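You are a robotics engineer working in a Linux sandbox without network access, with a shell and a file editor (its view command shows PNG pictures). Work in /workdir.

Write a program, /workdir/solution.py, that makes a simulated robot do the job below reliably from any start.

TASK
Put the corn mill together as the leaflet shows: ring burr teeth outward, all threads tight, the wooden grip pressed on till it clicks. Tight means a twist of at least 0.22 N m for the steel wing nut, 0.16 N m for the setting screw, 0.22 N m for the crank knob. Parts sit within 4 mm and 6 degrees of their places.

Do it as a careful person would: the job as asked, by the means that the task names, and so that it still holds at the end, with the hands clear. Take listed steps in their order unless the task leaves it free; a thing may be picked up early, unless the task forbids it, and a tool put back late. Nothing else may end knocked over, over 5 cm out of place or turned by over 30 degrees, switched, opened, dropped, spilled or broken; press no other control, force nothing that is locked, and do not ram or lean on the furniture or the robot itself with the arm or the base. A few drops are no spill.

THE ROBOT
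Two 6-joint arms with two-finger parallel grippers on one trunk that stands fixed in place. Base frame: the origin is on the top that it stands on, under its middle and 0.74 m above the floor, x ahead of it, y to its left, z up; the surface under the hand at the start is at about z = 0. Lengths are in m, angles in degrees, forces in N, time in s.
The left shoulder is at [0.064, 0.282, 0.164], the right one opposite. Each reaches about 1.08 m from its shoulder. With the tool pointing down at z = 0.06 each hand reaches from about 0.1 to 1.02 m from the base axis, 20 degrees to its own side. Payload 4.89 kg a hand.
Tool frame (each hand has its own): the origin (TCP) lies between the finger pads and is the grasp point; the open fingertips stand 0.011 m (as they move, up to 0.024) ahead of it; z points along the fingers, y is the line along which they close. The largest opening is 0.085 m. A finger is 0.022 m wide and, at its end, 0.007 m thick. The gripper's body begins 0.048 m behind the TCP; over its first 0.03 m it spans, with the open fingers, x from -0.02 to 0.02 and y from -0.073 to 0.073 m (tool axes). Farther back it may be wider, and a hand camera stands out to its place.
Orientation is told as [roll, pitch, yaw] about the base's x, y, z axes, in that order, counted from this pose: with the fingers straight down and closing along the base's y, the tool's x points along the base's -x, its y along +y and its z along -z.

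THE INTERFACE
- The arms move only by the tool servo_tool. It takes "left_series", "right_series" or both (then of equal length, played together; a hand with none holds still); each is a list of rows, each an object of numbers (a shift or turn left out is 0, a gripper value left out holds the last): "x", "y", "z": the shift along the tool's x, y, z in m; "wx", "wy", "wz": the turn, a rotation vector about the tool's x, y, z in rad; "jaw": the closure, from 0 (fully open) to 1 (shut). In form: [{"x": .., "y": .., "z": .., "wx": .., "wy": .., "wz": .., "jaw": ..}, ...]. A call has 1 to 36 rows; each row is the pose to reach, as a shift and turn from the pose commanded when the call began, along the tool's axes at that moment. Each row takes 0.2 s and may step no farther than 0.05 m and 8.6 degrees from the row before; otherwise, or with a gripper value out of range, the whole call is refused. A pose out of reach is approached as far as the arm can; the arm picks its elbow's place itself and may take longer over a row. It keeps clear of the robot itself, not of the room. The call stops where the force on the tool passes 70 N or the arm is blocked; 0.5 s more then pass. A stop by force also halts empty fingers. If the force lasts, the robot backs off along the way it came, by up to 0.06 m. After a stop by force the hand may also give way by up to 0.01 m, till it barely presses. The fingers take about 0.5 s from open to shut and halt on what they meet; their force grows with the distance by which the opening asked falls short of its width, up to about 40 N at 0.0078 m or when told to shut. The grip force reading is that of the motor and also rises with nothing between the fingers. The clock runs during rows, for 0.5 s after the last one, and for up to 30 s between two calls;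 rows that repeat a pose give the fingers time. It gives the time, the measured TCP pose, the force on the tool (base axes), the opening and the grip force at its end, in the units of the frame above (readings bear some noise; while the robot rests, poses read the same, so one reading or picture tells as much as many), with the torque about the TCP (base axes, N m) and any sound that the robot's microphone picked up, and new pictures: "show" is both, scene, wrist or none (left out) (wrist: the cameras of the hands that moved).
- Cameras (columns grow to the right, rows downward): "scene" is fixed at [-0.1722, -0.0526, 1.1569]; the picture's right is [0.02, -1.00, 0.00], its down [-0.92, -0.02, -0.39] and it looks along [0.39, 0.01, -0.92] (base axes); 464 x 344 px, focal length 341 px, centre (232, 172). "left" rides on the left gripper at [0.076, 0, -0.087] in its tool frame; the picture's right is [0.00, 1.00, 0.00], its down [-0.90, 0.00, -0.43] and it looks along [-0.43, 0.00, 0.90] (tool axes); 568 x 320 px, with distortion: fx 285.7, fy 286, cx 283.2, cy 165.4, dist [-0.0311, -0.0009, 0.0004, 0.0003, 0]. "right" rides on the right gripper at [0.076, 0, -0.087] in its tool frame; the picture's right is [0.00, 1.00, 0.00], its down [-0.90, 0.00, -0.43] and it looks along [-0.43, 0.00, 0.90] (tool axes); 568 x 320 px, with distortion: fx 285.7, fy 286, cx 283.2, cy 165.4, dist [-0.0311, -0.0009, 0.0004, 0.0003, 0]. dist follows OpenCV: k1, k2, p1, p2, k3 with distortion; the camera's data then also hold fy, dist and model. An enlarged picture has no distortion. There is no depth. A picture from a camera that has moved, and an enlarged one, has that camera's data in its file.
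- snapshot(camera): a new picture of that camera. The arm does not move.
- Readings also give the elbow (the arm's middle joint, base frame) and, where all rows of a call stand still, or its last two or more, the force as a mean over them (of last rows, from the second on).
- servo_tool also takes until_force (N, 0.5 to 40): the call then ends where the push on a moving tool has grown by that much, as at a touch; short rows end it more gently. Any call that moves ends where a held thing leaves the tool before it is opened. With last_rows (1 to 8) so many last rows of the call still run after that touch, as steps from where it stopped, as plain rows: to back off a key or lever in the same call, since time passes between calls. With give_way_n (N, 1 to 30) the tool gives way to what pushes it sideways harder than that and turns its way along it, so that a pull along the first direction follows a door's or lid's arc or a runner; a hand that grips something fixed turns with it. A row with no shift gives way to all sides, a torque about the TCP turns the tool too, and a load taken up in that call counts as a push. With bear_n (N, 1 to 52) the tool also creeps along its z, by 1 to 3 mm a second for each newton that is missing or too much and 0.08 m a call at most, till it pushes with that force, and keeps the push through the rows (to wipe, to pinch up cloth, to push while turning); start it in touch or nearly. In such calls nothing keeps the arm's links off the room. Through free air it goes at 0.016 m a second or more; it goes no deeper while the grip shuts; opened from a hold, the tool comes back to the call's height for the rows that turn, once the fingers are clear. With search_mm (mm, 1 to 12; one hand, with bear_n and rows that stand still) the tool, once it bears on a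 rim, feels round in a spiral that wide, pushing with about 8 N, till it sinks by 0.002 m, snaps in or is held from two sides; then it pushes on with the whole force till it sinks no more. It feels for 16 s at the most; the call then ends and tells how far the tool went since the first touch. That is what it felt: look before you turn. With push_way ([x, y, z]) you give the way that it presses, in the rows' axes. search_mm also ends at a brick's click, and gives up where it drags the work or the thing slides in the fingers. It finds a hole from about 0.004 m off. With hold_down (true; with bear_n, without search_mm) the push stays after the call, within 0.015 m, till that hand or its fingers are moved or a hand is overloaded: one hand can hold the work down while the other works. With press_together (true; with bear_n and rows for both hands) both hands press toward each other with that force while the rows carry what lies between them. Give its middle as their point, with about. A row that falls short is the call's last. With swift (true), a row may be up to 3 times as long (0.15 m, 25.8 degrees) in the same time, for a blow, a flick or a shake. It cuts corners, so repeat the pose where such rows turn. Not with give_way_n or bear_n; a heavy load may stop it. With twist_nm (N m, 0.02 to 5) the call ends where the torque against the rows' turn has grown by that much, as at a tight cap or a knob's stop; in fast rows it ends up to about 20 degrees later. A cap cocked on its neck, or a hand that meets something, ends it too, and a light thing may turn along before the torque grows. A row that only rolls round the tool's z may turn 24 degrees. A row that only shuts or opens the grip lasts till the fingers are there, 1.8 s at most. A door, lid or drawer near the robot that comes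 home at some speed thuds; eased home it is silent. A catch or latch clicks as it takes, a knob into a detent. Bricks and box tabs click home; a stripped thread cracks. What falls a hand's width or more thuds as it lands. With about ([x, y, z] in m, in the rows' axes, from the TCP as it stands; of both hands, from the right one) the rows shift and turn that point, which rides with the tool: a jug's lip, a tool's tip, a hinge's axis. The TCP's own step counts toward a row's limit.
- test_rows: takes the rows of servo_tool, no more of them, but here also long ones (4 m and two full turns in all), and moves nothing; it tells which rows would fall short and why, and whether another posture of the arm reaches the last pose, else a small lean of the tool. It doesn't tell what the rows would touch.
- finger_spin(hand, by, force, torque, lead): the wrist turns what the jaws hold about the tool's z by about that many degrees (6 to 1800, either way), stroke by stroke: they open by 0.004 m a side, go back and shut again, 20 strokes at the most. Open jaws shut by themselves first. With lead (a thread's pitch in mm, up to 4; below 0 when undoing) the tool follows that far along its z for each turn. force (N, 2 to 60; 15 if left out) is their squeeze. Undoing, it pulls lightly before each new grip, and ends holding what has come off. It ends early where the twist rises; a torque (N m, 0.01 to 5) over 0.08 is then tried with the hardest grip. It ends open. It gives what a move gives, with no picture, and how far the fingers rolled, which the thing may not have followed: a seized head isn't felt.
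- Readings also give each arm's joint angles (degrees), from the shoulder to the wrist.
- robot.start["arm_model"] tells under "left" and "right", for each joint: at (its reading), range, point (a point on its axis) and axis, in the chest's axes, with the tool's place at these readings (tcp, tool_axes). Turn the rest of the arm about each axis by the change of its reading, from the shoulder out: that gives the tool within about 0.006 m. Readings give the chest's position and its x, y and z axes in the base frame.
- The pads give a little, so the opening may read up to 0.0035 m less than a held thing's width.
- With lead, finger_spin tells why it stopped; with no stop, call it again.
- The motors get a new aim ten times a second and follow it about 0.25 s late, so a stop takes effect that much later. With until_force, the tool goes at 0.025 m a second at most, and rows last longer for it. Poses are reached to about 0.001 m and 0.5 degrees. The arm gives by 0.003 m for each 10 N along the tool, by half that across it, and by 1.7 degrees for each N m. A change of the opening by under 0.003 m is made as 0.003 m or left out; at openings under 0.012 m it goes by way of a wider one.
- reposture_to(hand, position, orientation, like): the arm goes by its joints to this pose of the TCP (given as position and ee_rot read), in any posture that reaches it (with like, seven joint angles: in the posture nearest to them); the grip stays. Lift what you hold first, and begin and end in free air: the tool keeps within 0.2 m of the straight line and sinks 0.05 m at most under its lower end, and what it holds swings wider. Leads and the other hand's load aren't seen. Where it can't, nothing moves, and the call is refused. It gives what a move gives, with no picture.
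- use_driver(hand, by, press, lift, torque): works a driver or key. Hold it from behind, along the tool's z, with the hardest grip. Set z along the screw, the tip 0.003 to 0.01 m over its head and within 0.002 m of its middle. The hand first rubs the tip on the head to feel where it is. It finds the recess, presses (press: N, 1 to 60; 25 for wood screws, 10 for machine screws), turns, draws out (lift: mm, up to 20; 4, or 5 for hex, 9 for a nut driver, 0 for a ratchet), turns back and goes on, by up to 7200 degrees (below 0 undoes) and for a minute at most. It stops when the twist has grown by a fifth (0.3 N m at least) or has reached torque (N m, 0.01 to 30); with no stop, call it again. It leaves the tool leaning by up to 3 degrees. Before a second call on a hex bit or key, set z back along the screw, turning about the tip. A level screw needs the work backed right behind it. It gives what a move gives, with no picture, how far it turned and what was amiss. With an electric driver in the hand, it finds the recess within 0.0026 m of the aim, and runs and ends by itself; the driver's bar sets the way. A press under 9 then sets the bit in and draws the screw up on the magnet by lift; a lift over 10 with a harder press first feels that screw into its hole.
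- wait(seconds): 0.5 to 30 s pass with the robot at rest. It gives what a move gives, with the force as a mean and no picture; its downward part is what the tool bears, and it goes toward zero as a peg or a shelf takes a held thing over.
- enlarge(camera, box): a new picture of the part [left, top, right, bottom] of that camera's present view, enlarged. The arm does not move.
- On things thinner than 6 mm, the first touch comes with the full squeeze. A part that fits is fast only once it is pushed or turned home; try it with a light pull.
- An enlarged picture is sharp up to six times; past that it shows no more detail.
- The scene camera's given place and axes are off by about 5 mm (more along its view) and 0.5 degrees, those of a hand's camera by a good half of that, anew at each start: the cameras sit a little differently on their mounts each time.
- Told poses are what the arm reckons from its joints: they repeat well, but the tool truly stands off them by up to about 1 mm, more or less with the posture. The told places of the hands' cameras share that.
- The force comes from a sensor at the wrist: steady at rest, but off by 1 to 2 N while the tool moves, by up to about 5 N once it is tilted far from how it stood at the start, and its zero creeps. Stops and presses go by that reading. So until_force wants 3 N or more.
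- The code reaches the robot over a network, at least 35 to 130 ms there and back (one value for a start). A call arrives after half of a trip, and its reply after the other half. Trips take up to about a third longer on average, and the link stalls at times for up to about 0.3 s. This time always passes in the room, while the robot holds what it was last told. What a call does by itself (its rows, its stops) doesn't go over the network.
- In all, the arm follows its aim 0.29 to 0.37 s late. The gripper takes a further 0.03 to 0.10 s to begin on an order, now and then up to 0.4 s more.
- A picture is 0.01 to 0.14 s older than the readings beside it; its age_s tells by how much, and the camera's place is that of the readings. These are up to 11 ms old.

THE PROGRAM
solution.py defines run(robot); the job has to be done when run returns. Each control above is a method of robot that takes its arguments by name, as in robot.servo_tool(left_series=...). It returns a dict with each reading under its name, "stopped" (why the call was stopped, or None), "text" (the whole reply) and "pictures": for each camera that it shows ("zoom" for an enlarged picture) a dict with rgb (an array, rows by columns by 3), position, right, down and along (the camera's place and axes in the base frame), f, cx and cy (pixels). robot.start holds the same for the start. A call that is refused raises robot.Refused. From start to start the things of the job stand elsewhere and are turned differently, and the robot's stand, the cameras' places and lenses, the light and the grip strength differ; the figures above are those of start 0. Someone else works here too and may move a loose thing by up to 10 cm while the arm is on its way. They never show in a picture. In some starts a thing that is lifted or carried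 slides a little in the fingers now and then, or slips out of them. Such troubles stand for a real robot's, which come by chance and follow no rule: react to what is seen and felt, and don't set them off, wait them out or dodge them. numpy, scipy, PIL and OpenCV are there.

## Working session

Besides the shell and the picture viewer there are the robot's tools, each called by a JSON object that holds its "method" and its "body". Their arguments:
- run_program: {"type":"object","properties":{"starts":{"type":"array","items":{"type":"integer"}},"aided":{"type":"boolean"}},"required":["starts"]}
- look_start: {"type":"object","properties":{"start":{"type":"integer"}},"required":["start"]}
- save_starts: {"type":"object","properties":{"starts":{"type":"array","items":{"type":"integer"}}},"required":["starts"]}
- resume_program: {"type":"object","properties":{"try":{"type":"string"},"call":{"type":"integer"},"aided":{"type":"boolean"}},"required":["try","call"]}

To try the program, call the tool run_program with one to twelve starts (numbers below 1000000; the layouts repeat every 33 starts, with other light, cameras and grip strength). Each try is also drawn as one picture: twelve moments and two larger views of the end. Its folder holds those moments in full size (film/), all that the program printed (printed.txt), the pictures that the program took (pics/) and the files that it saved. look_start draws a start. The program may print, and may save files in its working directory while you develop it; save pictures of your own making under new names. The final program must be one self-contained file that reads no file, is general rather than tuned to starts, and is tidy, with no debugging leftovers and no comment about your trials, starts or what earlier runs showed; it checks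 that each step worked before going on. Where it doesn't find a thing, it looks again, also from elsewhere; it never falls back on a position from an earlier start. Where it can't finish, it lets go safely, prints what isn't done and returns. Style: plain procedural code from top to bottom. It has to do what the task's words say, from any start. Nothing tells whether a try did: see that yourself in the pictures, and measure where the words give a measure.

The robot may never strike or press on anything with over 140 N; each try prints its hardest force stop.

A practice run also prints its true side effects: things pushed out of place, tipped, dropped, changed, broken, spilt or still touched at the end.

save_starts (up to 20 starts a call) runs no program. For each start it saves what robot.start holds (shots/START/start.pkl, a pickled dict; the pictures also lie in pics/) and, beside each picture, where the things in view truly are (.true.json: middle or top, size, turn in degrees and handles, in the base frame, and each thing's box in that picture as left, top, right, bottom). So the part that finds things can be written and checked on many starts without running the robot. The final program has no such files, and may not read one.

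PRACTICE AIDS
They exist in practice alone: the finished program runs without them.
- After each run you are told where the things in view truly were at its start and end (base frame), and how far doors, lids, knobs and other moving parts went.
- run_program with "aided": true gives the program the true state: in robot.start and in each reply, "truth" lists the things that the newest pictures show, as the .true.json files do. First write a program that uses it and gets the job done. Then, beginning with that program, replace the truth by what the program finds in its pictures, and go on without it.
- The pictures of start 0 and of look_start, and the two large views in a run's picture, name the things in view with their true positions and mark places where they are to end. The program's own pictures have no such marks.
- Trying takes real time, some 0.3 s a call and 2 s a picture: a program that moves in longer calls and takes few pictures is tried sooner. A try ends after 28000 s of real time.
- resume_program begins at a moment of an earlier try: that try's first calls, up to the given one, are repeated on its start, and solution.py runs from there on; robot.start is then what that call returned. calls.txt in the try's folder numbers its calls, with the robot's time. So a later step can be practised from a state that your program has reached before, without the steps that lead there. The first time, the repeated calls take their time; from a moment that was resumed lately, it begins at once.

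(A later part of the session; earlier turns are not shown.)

```bash
cd /workdir; cat dev/s0_head.py dev/s1_shapes.py dev/s2_fit.py
```

```text
"""Puts the corn mill together: the right arm works at the burr end, the left at the crank end.

Poses are 4 x 4 matrices in the base frame (metres); shapes are given in millimetres.
Things are found by fitting the edges of their shapes to the hand cameras' pictures.
"""
import warnings
from contextlib import suppress
from functools import lru_cache
from itertools import product, takewhile

import cv2
import numpy as np
from scipy.spatial.transform import Rotation

MM = 0.001
X, Y, Z = np.eye(3)
HANDS = ("left", "right")


class Trouble(Exception):
    """A step did not work."""


# ---------------------------------------------------------------- poses

def shift(x=0.0, y=0.0, z=0.0):
    pose = np.eye(4)
    pose[:3, 3] = x, y, z
    return pose


def turn(axis, degrees):
    pose = np.eye(4)
    pose[:3, :3] = Rotation.from_rotvec(np.radians(degrees) * np.asarray(axis)).as_matrix()
    return pose


def frame(origin, z_axis, x_hint):
    z_axis = unit(z_axis)
    y_axis = unit(np.cross(z_axis, x_hint))
    pose = shift(*origin)
    pose[:3, :3] = np.column_stack([np.cross(y_axis, z_axis), y_axis, z_axis])
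    return pose


def from_steps(six):
    pose = shift(*six[:3])
    pose[:3, :3] = Rotation.from_rotvec(six[3:]).as_matrix()
    return pose


def to_steps(pose):
    return np.r_[pose[:3, 3], Rotation.from_matrix(pose[:3, :3]).as_rotvec()]


def inverse(pose):
    return np.linalg.inv(pose)


def apply(pose, points):
    return np.asarray(points) @ pose[:3, :3].T + pose[:3, 3]


def length(vectors):
    return np.linalg.norm(vectors, axis=-1)


def unit(vectors):
    vectors = np.asarray(vectors, float)
    return vectors / np.maximum(length(vectors), 1e-12)[..., None]


def gap(a, b):
    """Distance (m) and angle (degrees) between two poses."""
    steps = to_steps(inverse(a) @ b)
    return length(steps[:3]), np.degrees(length(steps[3:]))


def wrap(degrees, period=360):
    return (degrees + period / 2) % period - period / 2


def heading(vector):
    return np.degrees(np.arctan2(vector[1], vector[0]))


# ---------------------------------------------------------------- shapes

def tube(z0, z1, r0, r1=None, bore=0.0, bore1=None, pose=np.eye(4), rims=(1, 1)):
    """A piece of a cone or cylinder about z; rims says at which ends an edge shows."""
    r1 = r0 if r1 is None else r1
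    bore1 = bore if bore1 is None else bore1
    reach = max(r0, r1) * MM
    return {"z": np.array([z0, z1]) * MM, "r": np.array([r0, r1]) * MM,
            "bore": np.array([bore, bore1]) * MM, "pose": pose, "rims": rims,
            "corners": reach * np.array([[1, 1], [-1, 1], [-1, -1], [1, -1]])}


def prism(corners, z0, z1, pose=np.eye(4), hollow=False):
    """A convex outline (anticlockwise) drawn along z; a hollow one has edges but hides nothing."""
    return {"z": np.array([z0, z1]) * MM, "corners": np.array(corners) * MM, "pose": pose,
            "hollow": hollow}


def box(x0, x1, y0, y1, z0, z1, pose=np.eye(4), hollow=False):
    return prism([(x1, y1), (x0, y1), (x0, y0), (x1, y0)], z0, z1, pose, hollow)


def wings(scale, half_thickness):
    outline = scale * np.array([(7, 3), (12.5, 4.3), (20, 12), (19, 18), (15, 20), (11, 19.5), (5, 10)])
    return [prism(outline, -half_thickness, half_thickness, turn(Z, side) @ turn(X, 90))
            for side in (0, 180)]


# The mill's frame lies in the face of its flange, z along the axis toward the burr end, x up.
# A part's frame lies in the face that goes on first, z pointing away from the mill.
AXIS_HEIGHT = 135 * MM
STUDS = (shift(y=-62 * MM), shift(y=62 * MM))
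THROAT = shift(z=-56.6 * MM) @ turn(Y, 90)
CRANK_PIN = shift(x=-95 * MM)
SHAPES = {
    "mill": [tube(0, 9.4, 25.3, bore=22.3), tube(-7, 0, 49.8), tube(-99.7, -7, 27, rims=(1, 0)),
             tube(-122.6, -99.7, 16.7, bore=9, rims=(1, 0)),
             tube(0, 52.1, 30, bore=25.7, pose=THROAT, rims=(0, 1)),
             box(-10, 10, -72, 72, -6.7, -0.3), box(-133.2, -125.2, -53.7, 53.7, -104.3, 13),
             tube(-103, -28, 16, pose=shift(z=-45 * MM) @ turn(Y, 90), rims=(0, 0)),
             *[tube(0, 50.4, 7.9, 6.9, pose=stud) for stud in STUDS],
             *[tube(50.4, 76, 2.7, pose=stud, rims=(0, 1)) for stud in STUDS]],
    "ring": [tube(0, 9, 45.9, bore=26.8)],
    "auger": [tube(-65.6, -49, 3.8, rims=(1, 0)), box(-5.2, 5.2, -5.2, 5.2, -47, -35.7),
              tube(-35.7, 0, 8, rims=(1, 0)), tube(0, 5, 18, 20), tube(5, 96.6, 13, rims=(0, 0)),
              tube(96.6, 100, 20), box(-6.8, 6.8, -6.8, 6.8, 100, 121)],
    "hub": [tube(0, 7.2, 45.9), tube(7.2, 27.1, 14.9)],
    "yoke": [box(-14, 14, -73.8, 73.8, 0, 7.5), tube(7.5, 18.8, 11, bore=5.5),
             *[tube(7.49, 7.5, 3.65, pose=stud, rims=(0, 1)) for stud in STUDS]],
    "nut": [tube(0, 8.7, 7.2, 6.85, bore=3.25), *wings(0.86, 1.6)],
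    "screw": [tube(-28, 0, 3.4, rims=(1, 0)), tube(0, 3, 8.45, rims=(1, 0)),
              tube(3, 12.1, 8.45, 5.8, rims=(0, 1)), *wings(1.0, 1.8)],
    "crank": [tube(0, 13.7, 16), box(-5.5, 5.5, -5.5, 5.5, 13.7, 13.7, hollow=True),
              box(-95, 0, -7.5, 7.5, 2, 10), tube(0, 13.5, 14, pose=CRANK_PIN),
              tube(13.5, 58, 4.9, pose=CRANK_PIN)],
    "knob": [tube(0, 6, 8.9, bore=4.1), tube(6.1, 19.7, 10.5, rims=(0, 1)),
             tube(7, 20.2, 9.8, rims=(0, 0)), tube(20.19, 20.2, 4.1, rims=(0, 1)),
             *[tube(6, 19.9, 6.7, pose=turn(Z, lobe) @ shift(x=12.6 * MM)) for lobe in (0, 120, 240)]],
    "grip": [tube(0, 25, 12.5, 14.5, bore=5.5, rims=(1, 0)), tube(25, 48, 14.5, rims=(0, 0)),
             tube(48, 66, 14.5, 13.6, rims=(0, 0)), tube(66, 71.1, 13.6, 8.5, rims=(0, 1))],
    "hopper": [tube(0, 15, 22.4, bore=20, rims=(1, 0)), tube(15, 18, 24, bore=20, rims=(0, 1)),
               tube(18, 77.7, 26, 60, bore=24, bore1=56.2, rims=(0, 0)), tube(77.7, 90, 60, bore=56.2)],
    "block": [box(-30, 30, -30, 30, 0, 36), tube(35.99, 36, 4.9, rims=(0, 1))],
    "leaflet": [prism([(-96, 0), (96, 0), (42, 265)], -210, 210, turn(X, 90))],
}


def shape_of(name):
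    return SHAPES[kind_of(name)]


def kind_of(name):
    return name.split()[0]


def fingertip(opening):
    """How far (m) the fingertips stand ahead of the TCP at this opening (m)."""
    return (np.sqrt(57.15 ** 2 - (opening / MM / 2 - 4.9) ** 2) - 43) * 0.95 * MM + 11 * MM


def finger_shape(opening):
    inner, tip = opening / MM / 2, fingertip(opening) / MM
    pad = [(inner, tip), (inner, tip - 40), (inner + 24, tip - 40), (inner + 7, tip)]
    across = turn(Z, 90) @ turn(X, 90)
    return [solid for side in (0, 180) for solid in (
        prism(pad, -11, 11, turn(Z, side) @ across),
        box(-20, 20, inner, inner + 31, -78, tip - 38, turn(Z, side)))]


def distance_to(points, shape, pose):
    """Roughly how far points lie outside a shape (below 0: inside)."""
    nearest = np.full(points.shape[:-1], np.inf)
    for solid in shape:
        local, z = apply(inverse(pose @ solid["pose"]), points), solid["z"]
        if "r" in solid:
            radius = length(local[..., :2])
            aside = radius - np.interp(local[..., 2], z, solid["r"])
            if solid["bore"].any():
                aside = np.maximum(aside, np.interp(local[..., 2], z, solid["bore"]) - radius)
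        else:
            normals = unit(np.roll(solid["corners"], -1, axis=0) - solid["corners"])[:, ::-1] * [1, -1]
            aside = (local[..., :2] @ normals.T - (normals * solid["corners"]).sum(1)).max(-1)
        beyond = np.maximum(z[0] - local[..., 2], local[..., 2] - z[1])
        nearest = np.minimum(nearest, np.hypot(aside.clip(0), beyond.clip(0))
                             + np.maximum(aside, beyond).clip(max=0))
    return nearest


# ---------------------------------------------------------------- edges of shapes

def line_points(a, b, spacing):
    count = int(length(b - a) / spacing + 0.5)
    share = (np.arange(count)[:, None] + 0.5) / max(count, 1)
    return np.hstack([a + share * (b - a), np.tile(unit(b - a), (count, 1))])


def circle_points(radius, z, spacing):
    angle = np.linspace(0, 2 * np.pi, max(10, int(2 * np.pi * radius / spacing)), endpoint=False)
    cos, sin = np.cos(angle), np.sin(angle)
    return np.column_stack([radius * cos, radius * sin, z + 0 * cos, -sin, cos, 0 * cos])


def edge_points(shape, eye, spacing):
    """Points and tangents of a shape's edges and outlines as seen from eye, in its own frame."""
    found = []
    for solid in shape:
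        z, pieces = solid["z"], [np.zeros((0, 6))]
        if "r" in solid:
            for end in np.flatnonzero(solid["rims"]):
                pieces += [circle_points(r, z[end], spacing)
                           for r in (solid["r"][end], solid["bore"][end]) if r > 0]
            seen_from, r = apply(inverse(solid["pose"]), eye), solid["r"]
            at_eye = r[0] + (r[1] - r[0]) * (seen_from[2] - z[0]) / (z[1] - z[0])
            cosine = at_eye / max(length(seen_from[:2]), 1e-9)
            for side in (-1, 1) if abs(cosine) < 1 else ():
                angle = np.radians(heading(seen_from)) + side * np.arccos(cosine)
                ends = np.column_stack([r * np.cos(angle), r * np.sin(angle), z])
                pieces.append(line_points(ends[0], ends[1], spacing))
        else:
            for a, b in zip(solid["corners"], np.roll(solid["corners"], 1, axis=0)):
                pieces += [line_points(np.r_[a, end], np.r_[b, end], spacing) for end in set(z)]
                pieces.append(line_points(np.r_[a, z[0]], np.r_[a, z[1]], spacing))
        pieces = np.vstack(pieces)
        found.append(np.hstack([apply(solid["pose"], pieces[:, :3]),
                                pieces[:, 3:] @ solid["pose"][:3, :3].T]))
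    found = np.vstack(found)
    return found[:, :3], found[:, 3:]


def hidden(points, eye, things):
    """Which points are hidden from eye by things, a list of (shape, pose)."""
    slack = 0.15 * MM
    result = np.zeros(len(points), bool)
    for shape, pose in things:
        for solid in shape:
            if solid.get("hollow"):
                continue
            to_solid = inverse(pose @ solid["pose"])
            start = apply(to_solid, points)
            way = apply(to_solid, eye) - start
            corners, z = solid["corners"], solid["z"]
            side = unit(np.roll(corners, -1, axis=0) - corners)
            normals = np.vstack([np.column_stack([side[:, 1], -side[:, 0], 0 * side[:, 0]]), -Z, Z])
            limits = np.r_[(normals[:-2, :2] * corners).sum(1), -z[0], z[1]] - slack
            rate = way @ normals.T + 1e-12
            share = (limits - start @ normals.T) / rate
            enter = np.where(rate < 0, share, 0).max(1).clip(0)
            leave = np.where(rate > 0, share, 1).min(1).clip(max=1)
            hit = np.flatnonzero(enter < leave)
            if "r" in solid and len(hit):
                share = np.linspace(enter[hit], leave[hit], 12)
                probe = start[hit] + share[..., None] * way[hit]
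                radius = length(probe[..., :2])
                inside = radius < np.interp(probe[..., 2], z, solid["r"]) - slack
                walled = radius > np.interp(probe[..., 2], z, solid["bore"]) + slack
                hit = hit[inside.any(0) & walled.any(0)]
            result[hit] = True
    return result


# ---------------------------------------------------------------- fitting shapes to pictures

def camera_pose(view):
    return view["told"] @ view["mount"]["error"]


def project(view, points, camera=None):
    local = apply(inverse(camera_pose(view) if camera is None else camera), points)
    return view["f"] * local[..., :2] / np.maximum(local[..., 2:], 1e-3) + view["centre"]


def pixel_size(view, point):
    return max(apply(inverse(camera_pose(view)), point)[2], 0.05) / view["f"]


def in_picture(view, pixels, margin=3):
    size = np.array(view["rgb"].shape[1::-1])
    return ((pixels > margin) & (pixels < size - 1 - margin)).all(-1)


def sample(image, pixels):
    pixels = pixels.astype(np.float32)
    return cv2.remap(image, pixels[..., 0], pixels[..., 1], cv2.INTER_LINEAR)


def contrast_map(view, blur):
    """Per pixel, the products gx gx, gx gy and gy gy of the brightness and colour gradients."""
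    if blur not in view["maps"]:
        red, green, blue = np.log(view["rgb"].astype(np.float32) + 25).transpose(2, 0, 1)
        layers = np.dstack([(red + green + blue) / 3, 2 * (red - green), 0.7 * (green - blue)])
        layers = cv2.GaussianBlur(layers, (0, 0), blur) * (np.hypot(blur, 1) / 8)
        gx, gy = cv2.Sobel(layers, -1, 1, 0), cv2.Sobel(layers, -1, 0, 1)
        view["maps"][blur] = np.dstack([(gx * gx).sum(2), (gx * gy).sum(2),
                                        (gy * gy).sum(2)]).astype(np.float32)
    return view["maps"][blur]


def edge_strength(view, pixels, normals, blur):
    """Contrast across an edge with these normals, less the contrast along it."""
    xx, xy, yy = np.moveaxis(sample(contrast_map(view, blur), pixels), -1, 0)
    nx, ny = normals[..., 0], normals[..., 1]
    across = xx * nx * nx + 2 * xy * nx * ny + yy * ny * ny
    return np.sqrt((across - 3 * (xx + yy - across)).clip(0))


def visible_edges(view, shape, pose, others=(), step=4.0):
    """The shape's edge points that the view can see, with their pixels and normals there."""
    eye = camera_pose(view)[:3, 3]
    spacing = step * pixel_size(view, pose[:3, 3])
    points, tangents = edge_points(shape, apply(inverse(pose), eye), spacing)
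    world = apply(pose, points)
    pixels = project(view, world)
    keep = np.flatnonzero(in_picture(view, pixels))
    keep = keep[~hidden(world[keep], eye, [(shape, pose), *view["fingers"], *others])]
    along = unit(project(view, apply(pose, points[keep] + 1e-4 * tangents[keep])) - pixels[keep])
    return points[keep], pixels[keep], along[:, ::-1] * [1, -1]


def edge_candidates(view, pixels, normals, reach):
    """Offsets (pixels) and weights of the picture's edges along each normal."""
    steps = np.arange(-int(reach) - 2, int(reach) + 2.1, 0.5)
    strength = edge_strength(view, pixels[:, None] + steps[:, None] * normals[:, None],
                             normals[:, None], 0.9)
    before, middle, after = strength[:, :-2], strength[:, 1:-1], strength[:, 2:]
    peak = (middle > before) & (middle >= after) & (middle > 0.012)
    offsets = steps[1:-1] + 0.25 * (after - before) / np.maximum(2 * middle - before - after, 1e-9)
    return offsets * peak, peak * middle ** 2 / (middle ** 2 + 0.05 ** 2)


def small_motions(pose):
    return [pose @ from_steps(1e-5 * step) for step in np.eye(6)]


def fit(views, shape, pose, play, others=(), reach=3.0, mounts=()):
    """Moves pose till the shape's edges lie on those in the views.

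    play is how far the pose may be off: mm along and degrees about its own x, y and z.
    reach (mm) is how far edges are looked for. The errors of the cameras' mounts that are
    listed are fitted too. Gives the pose and the share of the edges that were found.
    """
    play = np.r_[play, [3, 3, 3, 0.4, 0.4, 0.4] * len(mounts)]
    stiffness = (np.maximum(play, 1e-4) * np.resize([MM] * 3 + [np.pi / 180] * 3, len(play))) ** -2
    moved = np.zeros(len(play))
    for width in reach * MM * np.array([1, 0.6, 0.35, 0.2, 0.1, 0]):
        terms = []
        for view in views:
            points, pixels, normals = visible_edges(view, shape, pose, others)
            if len(points) < 3:
                continue
            spread = max(width / pixel_size(view, pose[:3, 3]), 1.0)
            slopes = [project(view, apply(near, points)) for near in small_motions(pose)]
            for mount in mounts:
                slopes += [project(view, apply(pose, points), near) if mount is view["mount"]
                           else pixels for near in small_motions(camera_pose(view))]
            slopes = ((np.array(slopes) - pixels) * normals).sum(2).T / 1e-5
            terms.append((slopes, spread, *edge_candidates(view, pixels, normals, 2 * spread)))
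        if not terms:
            return pose, 0.0
        step = np.zeros(len(play))
        for _ in range(8):
            matrix, pull, found = np.diag(stiffness), -stiffness * moved, []
            for slopes, spread, offsets, weights in terms:
                weights = weights * np.exp(-0.5 * ((offsets - (slopes @ step)[:, None]) / spread) ** 2)
                total = weights.sum(1)
                target = (weights * offsets).sum(1) / (total + 1e-9)
                trust = total / (total + 0.15) / (2 * spread) ** 2
                matrix += slopes.T @ (slopes * trust[:, None])
                pull += slopes.T @ (trust * target)
                found.append(total / (total + 0.15) * 1.15)
            step = np.linalg.solve(matrix, pull)
        moved += step
        pose = pose @ from_steps(step[:6])
        for mount, change in zip(mounts, step[6:].reshape(-1, 6)):
            mount["error"] = mount["error"] @ from_steps(change)
    return pose, float(np.concatenate(found).clip(max=1).mean())


def best_fit(views, shape, starts, play, others=(), reach=3.0):
    """The best of the fits that begin at these poses; the first is given the benefit of the doubt."""
    matches = [fit(views, shape, start, play, others, reach) for start in starts]
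    return max(matches, key=lambda match: match[1] + 0.015 * (match is matches[0]))
```

```bash
cd /workdir; cat dev/s3_arm.py
```

```text
# ---------------------------------------------------------------- the arms and the room they need

# robot, its newest readings, the cameras' mount errors, the poses of the things (things),
# what each hand holds with its pose in the tool's frame (held) and the parts on the mill (fitted)
state = {}

UPPER_ARM, FOREARM, WRIST_SIDE, WRIST_LINK, HAND_LENGTH = 0.425, 0.3922, 0.134, 0.0997, 0.242
JOINTS_LOW = np.array([-120, -80, 0, 15, -60, -150, -170])
JOINTS_HIGH = np.array([140, 90, 0, 155, 230, 150, 170])
WIDE_OPEN = 85 * MM
WALL = 0.505  # how far behind the mill's axis the wall stands
MAST = np.array([(0, 0, 0.05, 0.055), (0.045, 0, 0.085, 0.035), (-0.08, 0, 0.085, 0.04),
                 *[(-0.3 * up, -0.06 * up, 0.1 + up, 0.035) for up in np.arange(0.04, 0.7, 0.05)]])


def side_of(hand):
    return 1 if hand == "right" else -1


def other(hand):
    return "left" if hand == "right" else "right"


def arm_base(hand):
    return np.array([0.06, -0.42 * side_of(hand), 0.164])


def reading(hand, name):
    return np.array(state["readings"][f"{hand}_{name}"], float)


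def joints(hand):
    return reading(hand, "joint angles")


def opening_of(hand):
    return float(reading(hand, "grip_width"))


def tool_pose(hand):
    pose = shift(*reading(hand, "position"))
    pose[:3, :3] = Rotation.from_euler("xyz", reading(hand, "ee_rot"), degrees=True).as_matrix()
    return pose @ turn(Y, 180)


def arm_frames(hand, angles):
    """For rows of joint angles: the tool's poses, and balls (x, y, z, radius) that cover the arm."""
    pan, lift, _, elbow, pitch, bend, roll = np.radians(np.atleast_2d(angles)).T[..., None]
    side = side_of(hand)
    ahead, aside = np.cos(pan) * X + side * np.sin(pan) * Y, side * np.cos(pan) * Y - np.sin(pan) * X
    slopes = (lift, lift + elbow, lift + elbow - pitch + np.pi / 2, lift + elbow - pitch + np.pi)
    upper, fore, link, down = [ahead * np.sin(slope) + Z * np.cos(slope) for slope in slopes]
    base = arm_base(hand) + 0 * ahead
    middle = base + UPPER_ARM * upper
    wrist = middle + FOREARM * fore
    centre = wrist + WRIST_SIDE * aside + WRIST_LINK * link
    along = np.cos(bend) * aside + np.sin(bend) * down
    across = -np.cos(roll) * link - side * np.sin(roll) * np.cross(along, link)
    tool = np.tile(np.eye(4), (len(pan), 1, 1))
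    tool[:, :3] = np.stack([across, np.cross(along, across), along, centre + HAND_LENGTH * along], -1)
    balls = [(base - 0.12 * Z, 0.078), (base, 0.066), (base + 0.08 * aside, 0.062),
             (base + 0.15 * aside, 0.062),
             *[(base + 0.138 * aside + far * upper, 0.052) for far in np.arange(0.08, 0.4, 0.068)],
             *[(middle + far * aside, 0.062) for far in (0.15, 0.075, 0)],
             *[(middle + far * fore, 0.044) for far in np.arange(0.08, 0.36, 0.062)],
             *[(wrist + far * aside, 0.046) for far in (-0.015, 0.06)],
             *[(centre - far * link, 0.046) for far in (0.12, 0.065)],
             *[(centre + far * along, 0.044) for far in (-0.02, 0.03, 0.08)]]
    return tool, np.stack([np.column_stack([at, np.full(len(at), size)]) for at, size in balls], 1)


@lru_cache(maxsize=64)
def hand_balls(opening):
    """Balls that cover the gripper and its camera, in the tool's frame."""
    inner, tip = opening / MM / 2, fingertip(opening) / MM
    balls = [(0, 0, -130, 49), (0, 0, -106, 43), (79, 0, -99, 32), (50, 0, -128, 26)]
    for y in (-1, 1):
        balls += [(0, y * 18, -70, 24), (0, y * (inner + 13), tip - 54, 23), (0, y * 44, -78, 24)]
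        balls += [(x * (11 - size), y * (inner + size), tip - back, size) for x in (-1, 0, 1)
                  for back, size in ((3.6, 3.6), (10, 4), (18, 6), (29, 10))]
        balls += [(x, y * (inner + out), tip, 0) for x in (-11, 11) for out in (0, 7)]
    return np.array(balls) * MM


def postures(hand, pose):
    """The joint angles, within their ranges, that put the tool at pose."""
    side, along = side_of(hand), pose[:3, 2]
    centre = pose[:3, 3] - HAND_LENGTH * along - arm_base(hand)
    if length(centre[:2]) < WRIST_SIDE + 0.02:
        return []
    pan = np.arctan2(side * centre[1], centre[0]) - np.arcsin(WRIST_SIDE / length(centre[:2]))
    ahead, aside = np.cos(pan) * X + side * np.sin(pan) * Y, side * np.cos(pan) * Y - np.sin(pan) * X
    found = []
    for flip in (1, -1):
        slope = np.arctan2(flip * along @ ahead, flip * along[2]) - np.pi / 2
        link = ahead * np.sin(slope) + Z * np.cos(slope)
        wrist = centre - WRIST_LINK * link
        out, up = wrist @ ahead, wrist[2]
        cosine = (out ** 2 + up ** 2 - UPPER_ARM ** 2 - FOREARM ** 2) / (2 * UPPER_ARM * FOREARM)
        elbow = np.arccos(np.clip(cosine, -1, 1))
        lift = np.arctan2(out, up) - np.arctan2(FOREARM * np.sin(elbow), UPPER_ARM + FOREARM * cosine)
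        roll = side * np.arctan2(pose[:3, 0] @ np.cross(link, along), -pose[:3, 0] @ link)
        angles = np.degrees([pan, lift, 0, elbow, lift + elbow - slope + np.pi / 2,
                             flip * np.arccos(np.clip(along @ aside, -1, 1)), roll])
        angles[4] = wrap(angles[4] - 90) + 90
        if (angles >= JOINTS_LOW).all() and (angles <= JOINTS_HIGH).all():
            found.append(angles)
    return found


def ball_gaps(these, those):
    apart = length(these[..., :, None, :3] - those[..., None, :, :3])
    return (apart - these[..., :, None, 3] - those[..., None, :, 3]).min((-1, -2))


@lru_cache(maxsize=None)
def outline_of(name, spacing=8 * MM):
    return edge_points([{**solid, "rims": (1, 1)} for solid in shape_of(name)], X, spacing)[0]


SIZES = {kind: length(outline_of(kind)).max() for kind in SHAPES}


def room_around(balls, ignore=()):
    """For rows of balls, the least distance to the things that are not to be ignored."""
    room = np.full(balls.shape[:-1], 0.06)
    for name, pose in state["things"].items():
        near = length(balls[..., :3] - pose[:3, 3]) - balls[..., 3] < SIZES[kind_of(name)] + 0.06
        if name not in ignore and near.any():
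            shape = shape_of(name) + [tube(0, 100, 20.5)] * (name == "auger")
            room[near] = np.minimum(room[near], distance_to(balls[near][:, :3], shape, pose)
                                    - balls[near][:, 3])
    return room.min(-1)


def placed_balls(tools, balls):
    centres = np.einsum("nij,kj->nki", tools[:, :3, :3], balls[:, :3]) + tools[:, None, :3, 3]
    return np.dstack([centres, np.tile(balls[:, 3], (len(tools), 1))])


def all_balls(hand, angles, opening):
    tools, arm = arm_frames(hand, angles)
    return np.vstack([arm[0], placed_balls(tools, hand_balls(opening))[0]])


def load_balls(load):
    if load is None:
        return np.zeros((0, 4))
    points = apply(load[1], outline_of(load[0]))
    return np.column_stack([points, np.zeros(len(points))])


def clearance(hand, angles, opening, load=None, ignore=(), floor=0.0, far=None):
    """For rows of joint angles, the room left round the arm, its hand and its load.

    far is the posture in which the other arm is reckoned with, if not as it stands.
    """
    tools, arm = arm_frames(hand, angles)
    end = placed_balls(tools, np.vstack([hand_balls(opening), load_balls(load)]))
    moving = np.concatenate([arm[:, 2:], end], 1)
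    wrist_on = moving[:, 16:]
    body = [ball_gaps(wrist_on, arm[:, :12]), ball_gaps(end, arm[:, 12:17]), ball_gaps(moving, MAST)]
    if other(hand) not in ignore:
        far_tool, far_arm = arm_frames(other(hand), joints(other(hand)) if far is None else far)
        far_end = placed_balls(far_tool, np.vstack([hand_balls(opening_of(other(hand))),
                                                    load_balls(state["held"][other(hand)])[::4]]))
        body.append(ball_gaps(moving, np.vstack([far_arm[0], far_end[0]])) - 0.02)
    if "mill" in state["things"]:
        body.append((apply(inverse(state["things"]["mill"]), moving[..., :3])[..., 1] - moving[..., 3]).min(1) + WALL)
    under_shoulder = room_around(arm[:, 2:4] + [0, 0, 0, 0.028], ignore)
    return np.min([np.min(body, 0) - 0.015, (moving[..., 2] - moving[..., 3]).min(1) - floor,
                   room_around(moving[:, 2:], ignore), 10 * under_shoulder], 0)


def between(start, goal, step=3.0):
    return np.linspace(start, goal, int(np.abs(goal - start).max() / step) + 2)


def route(hand, goal):
    """Joint angles that lead clear of everything from where the arm is to goal."""
    start, opening, load = joints(hand), opening_of(hand), state["held"][hand]
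    least = clearance(hand, [start, goal], opening, load).min()
    margin = min(0.025, least - 0.2 * abs(least) - MM)

    def is_clear(a, b):
        steps = between(a, b)
        wrists = arm_frames(hand, steps)[0] @ [0, 0, -HAND_LENGTH, 1]
        pans = np.radians(steps[:, 0])
        out = ((wrists[:, :2] - arm_base(hand)[:2])
               * np.column_stack([np.cos(pans), side_of(hand) * np.sin(pans)])).sum(1)
        return (out.min() > 0.06 and clearance(hand, steps[::5], opening, load).min() > margin
                and clearance(hand, steps, opening, load).min() > margin)

    if is_clear(start, goal):
        return [start, goal]
    dice = np.random.default_rng(0)
    trees = ([[start]], [[goal]])
    for attempt in range(900):
        spread = min(1.0, 0.15 + attempt / 80)
        via = start + (goal - start) * dice.uniform(size=7 if attempt % 2 else 1)
        if attempt > 100 and attempt % 3:
            smaller = min(trees, key=len)
            via, spread = smaller[dice.integers(len(smaller))][-1], 0.4
        if attempt == 400:
            margin = min(margin, 0.01)
        via = via + spread * dice.normal([0, -15, 0, -25, 0, 0, 0], [30, 20, 0, 25, 30, 25, 25])
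        via = via.clip(JOINTS_LOW, JOINTS_HIGH)
        if clearance(hand, via, opening, load)[0] < margin:
            continue
        reached = []
        for tree in trees:
            nearest = sorted(tree[1:], key=lambda path: length(path[-1] - via))[:2]
            path = next((path for path in [tree[0], *nearest] if is_clear(path[-1], via)), None)
            if path:
                tree.append(path + [via])
                reached.append(path)
        if len(reached) == 2:
            return reached[0] + [via] + reached[1][::-1]
    raise Trouble(f"the {hand} arm finds no clear way")


# ---------------------------------------------------------------- moving

def load_pose(hand):
    return tool_pose(hand) @ state["held"][hand][1]


def forget(name, pose):
    state["last seen"][name] = pose
    state["things"].pop(name, None)
    state["fitted"].discard(name)


def call(control, **arguments):
    """Calls one of the robot's controls, and checks that the hands still have their loads."""
    try:
        reply = getattr(state["robot"], control)(**arguments)
    except state["robot"].Refused as refusal:
        raise Trouble(str(refusal)) from None
    state["readings"].update(reply)
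    state["clicked"] |= any(f"heard: {sound}" in reply["text"] for sound in ("click", "snap"))
    for hand, load in state["held"].items():
        if load and (opening_of(hand) < 1.5 * MM or "left the tool" in reply["text"]):
            forget(load[0], load_pose(hand))
            state["held"][hand] = None
            state["aims"][hand] = tool_pose(hand)
            raise Trouble(f"the {load[0]} has slipped out of the fingers")
    return reply


def aim(hand):
    """The pose that the tool was last told to take."""
    return state["aims"][hand]


def servo(hand, poses, openings=(), **options):
    """One call with a row for each pose; openings (m) go with the first rows."""
    rows = [dict(zip(("x", "y", "z", "wx", "wy", "wz"), to_steps(inverse(aim(hand)) @ pose).tolist()))
            for pose in poses]
    for row, opening in zip(rows, openings):
        row["jaw"] = float(np.clip(1 - opening / WIDE_OPEN, 0, 1))
    reply = call("servo_tool", **{hand + "_series": rows}, **options)
    reply["short"] = bool(reply["stopped"]) or "out of reach" in reply["text"]
    state["aims"][hand] = tool_pose(hand) if reply["short"] or "bear_n" in options else poses[-1]
    return reply


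def swing(hand, angles):
    """Moves the arm a short way by its joints, as it must where its wrist is nearly straight."""
    pose = arm_frames(hand, angles)[0][0]
    turns = Rotation.from_matrix((pose @ turn(Y, 180))[:3, :3]).as_euler("xyz", degrees=True)
    reply = call("reposture_to", hand=hand, position=pose[:3, 3].tolist(), orientation=turns.tolist(),
                 like=angles.tolist())
    reply["short"] = bool(reply["stopped"])
    state["aims"][hand] = tool_pose(hand) if reply["short"] else pose
    return reply


def hanging_posture(hand, pose):
    """The posture for a level tool in which the hand hangs under the forearm."""
    return min(postures(hand, pose), key=lambda angles: abs(angles[1] + angles[3] - angles[4] - 90))


def turned_about(pose, point, axis, degrees):
    return shift(*point) @ turn(axis, degrees) @ shift(*-point) @ pose


def levelled(pose, pivot):
    return turned_about(pose, pivot, unit(np.cross(Z, pose[:3, 2])), np.degrees(np.arcsin(pose[2, 2])))


def with_wrist_bent(hand, pose, pivot, bend):
    """The level pose, swung round pivot till the wrist is bent by bend (degrees)."""
    return turned_about(pose, pivot, Z, side_of(hand) * (bend - hanging_posture(hand, pose)[5]))


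def set_jaws(hand, opening):
    servo(hand, [aim(hand)] * 3, [opening])


def follow(hand, poses, **options):
    """Plays poses as rows, in as few calls as can be, till one falls short."""
    batch = []
    for index, pose in enumerate(poses):
        batch.append(pose)
        if index == len(poses) - 1 or len(batch) == 35 or gap(aim(hand), pose)[1] > 150:
            reply = servo(hand, batch + [pose], **options)
            batch = []
            if reply["short"]:
                break
    return reply


def blend(start, goal, share):
    return start @ from_steps(share * to_steps(inverse(start) @ goal))


def probe(hand, goal, force, speed=0.024):
    """Moves the tool along a straight line till it meets force (N); tells how far from goal it ends."""
    for _ in range(3):
        far, angle = gap(aim(hand), goal)
        shares = np.linspace(0, 1, int(max(far / (0.2 * speed), angle / 4)) + 2)[1:]
        reply = follow(hand, [blend(aim(hand), goal, share) for share in shares], until_force=force)
        if reply["stopped"] or not reply["short"] or abs(joints(hand)[5]) > 3:
            break
        pivot = aim(hand)[:3, 3]
        bend = np.sign(hanging_posture(hand, levelled(goal, goal[:3, 3]))[5])
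        swing(hand, hanging_posture(hand, with_wrist_bent(hand, levelled(aim(hand), pivot), pivot, bend)))
    return gap(aim(hand), goal)[0]


def glide(hand, goal, force=10):
    """Moves the tool along a straight line that is meant to be free."""
    if probe(hand, goal, force) > 2 * MM:
        raise Trouble(f"the {hand} hand has met something")


def settle(hand, goal, way=None):
    """Moves the tool to goal, and to and fro there to average out the arm's error."""
    way = goal[:3, 2] if way is None else way
    for count, back in enumerate((2 * MM, 0, 2 * MM, 0)):
        glide(hand, shift(*(-back * way)) @ goal)
        state["aims"][hand] = blend(aim(hand), tool_pose(hand), 1 / (count + 1.3))


def sweep(hand, angles):
    """Leads the tool along the path of these closely spaced joint angles, easing in and out."""
    pace = 0.7 if state["held"][hand] else 1.0
    tools = arm_frames(hand, angles)[0]
    turns = Rotation.from_matrix(tools[1:, :3, :3] @ tools[:-1, :3, :3].transpose(0, 2, 1))
    effort = np.max([length(np.diff(tools[:, :3, 3], axis=0)) / (0.042 * pace),
                     np.degrees(turns.magnitude()) / 7.5, np.abs(np.diff(angles, axis=0)).max(1) / 10], 0)
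    progress = np.r_[0, np.cumsum(effort)]
    weights = np.r_[0.3, 0.7, np.ones(max(0, int(progress[-1]) - 1)), 0.7, 0.3]
    marks = np.cumsum(weights) / weights.sum() * progress[-1]
    steps = np.column_stack([np.interp(marks, progress, column) for column in angles.T])
    return follow(hand, list(arm_frames(hand, steps)[0]))


def stretches(corners):
    """The route in pieces, cut where the wrist comes near its straight position or leaves it."""
    for a, b in zip(corners, corners[1:]):
        angles = between(a, b, 0.5)
        cuts = np.unique(np.r_[0, np.flatnonzero(np.diff(np.abs(angles[:, 5]) < 6)), len(angles) - 1])
        yield from (angles[first:last + 1] for first, last in zip(cuts, cuts[1:]))


def travel(hand, goal):
    """Moves the arm to the joint angles goal along a clear route."""
    for _ in range(3):
        if np.abs(joints(hand) - goal).max() < 0.6:
            return
        for angles in stretches(route(hand, goal)):
            reply = swing(hand, angles[-1]) if abs(angles[:, 5].mean()) < 6 else sweep(hand, angles)
            if reply["stopped"]:
                raise Trouble(reply["stopped"])
            if reply["short"]:
                break
        else:
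            return
    raise Trouble(f"the {hand} arm falls short of its goal")


def effort_to(hand, angles):
    """How far the joints have to turn; a wrist bent backward counts as far."""
    return length((angles - joints(hand)) * [1, 1, 0, 1, 0.6, 0.6, 0.4]) + 250 * (angles[5] < -30)


def has_room(hand, pose, margin):
    """The postures in which the arm has room with its tool at pose."""
    return [angles for angles in postures(hand, pose)
            if clearance(hand, angles, opening_of(hand), state["held"][hand])[0] > margin]


def go_to(hand, *poses, margin=4 * MM, like=None):
    """Moves the tool to the nearest of these poses that has room, in a posture like the one given, if any."""
    poses = [levelled(pose, pose[:3, 3]) if abs(pose[2, 2]) < 0.02 else pose for pose in poses]
    if not any(has_room(hand, pose, margin) for pose in poses) and opening_of(other(hand)) > 0.08:
        park(other(hand))
    options = [angles for pose in poses for angles in has_room(hand, pose, margin)]
    if not options:
        raise Trouble(f"the {hand} arm has no room where it has to go")
    travel(hand, min(options, key=lambda angles: effort_to(hand, angles) if like is None else length(angles - like)))


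def rest_of(hand):
    """The posture that has the arm raised and swung as far outward as its shoulder has room."""
    rests = np.array([[pan, -20, 0, 85, 65, 90, 0] for pan in np.arange(25, -46, -5.0)])
    free = clearance(hand, rests, WIDE_OPEN, ignore=HANDS) > 0.012
    return rests[max(0, np.argmin(np.r_[free, False]) - 1)]


def park(hand):
    travel(hand, rest_of(hand))


# ---------------------------------------------------------------- looking

CAMERA = frame([0.076, 0, -0.087], [-0.431, 0, 0.902], Y)
SIGHT = unit([-0.29, 0, 0.957])


def picture(hand, target, radius):
    """An enlarged picture of what lies within radius of the point target."""
    local = apply(inverse(tool_pose(hand) @ CAMERA), target)
    lens = state["lenses"][hand]
    size = np.array(lens["rgb"].shape[1::-1])
    half = size * np.clip(lens["f"] * radius / local[2] / size[1], 1 / 12, 1 / 2)
    middle = np.clip(lens["f"] * local[:2] / local[2] + [lens["cx"], lens["cy"]], half, size - half)
    corners = [int(round(value)) for value in np.r_[middle - half, middle + half]]
    shot = call("enlarge", camera=hand, box=corners)["pictures"]["zoom"]
    return {"rgb": shot["rgb"], "told": frame(shot["position"], shot["along"], shot["right"]),
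            "f": shot["f"], "centre": np.array([shot["cx"], shot["cy"]]) - 0.5,
            "mount": state["mounts"][hand], "maps": {},
            "robot": np.vstack([MAST, *[arm_frames(each, joints(each))[1][0] for each in HANDS]]),
            "fingers": [(finger_shape(opening_of(each)), tool_pose(each)) for each in HANDS]}


def sighting_pose(eye, target, up):
    """The tool's pose that has its camera at eye, looking at target, on the side up of the hand."""
    return frame(eye, np.subtract(target, eye), up) @ inverse(frame(CAMERA[:3, 3], SIGHT, X))


def begin(robot):
    warnings.filterwarnings("ignore")
    state.update(robot=robot, readings=dict(robot.start), lenses=robot.start["pictures"], things={}, fitted=set(),
                 held=dict.fromkeys(HANDS), mounts={hand: {"error": np.eye(4), "views": []} for hand in HANDS})
    state.update({"last seen": {}, "failed holds": [], "used pinches": [], "clicked": False})
    state["aims"] = {hand: tool_pose(hand) for hand in HANDS}
```

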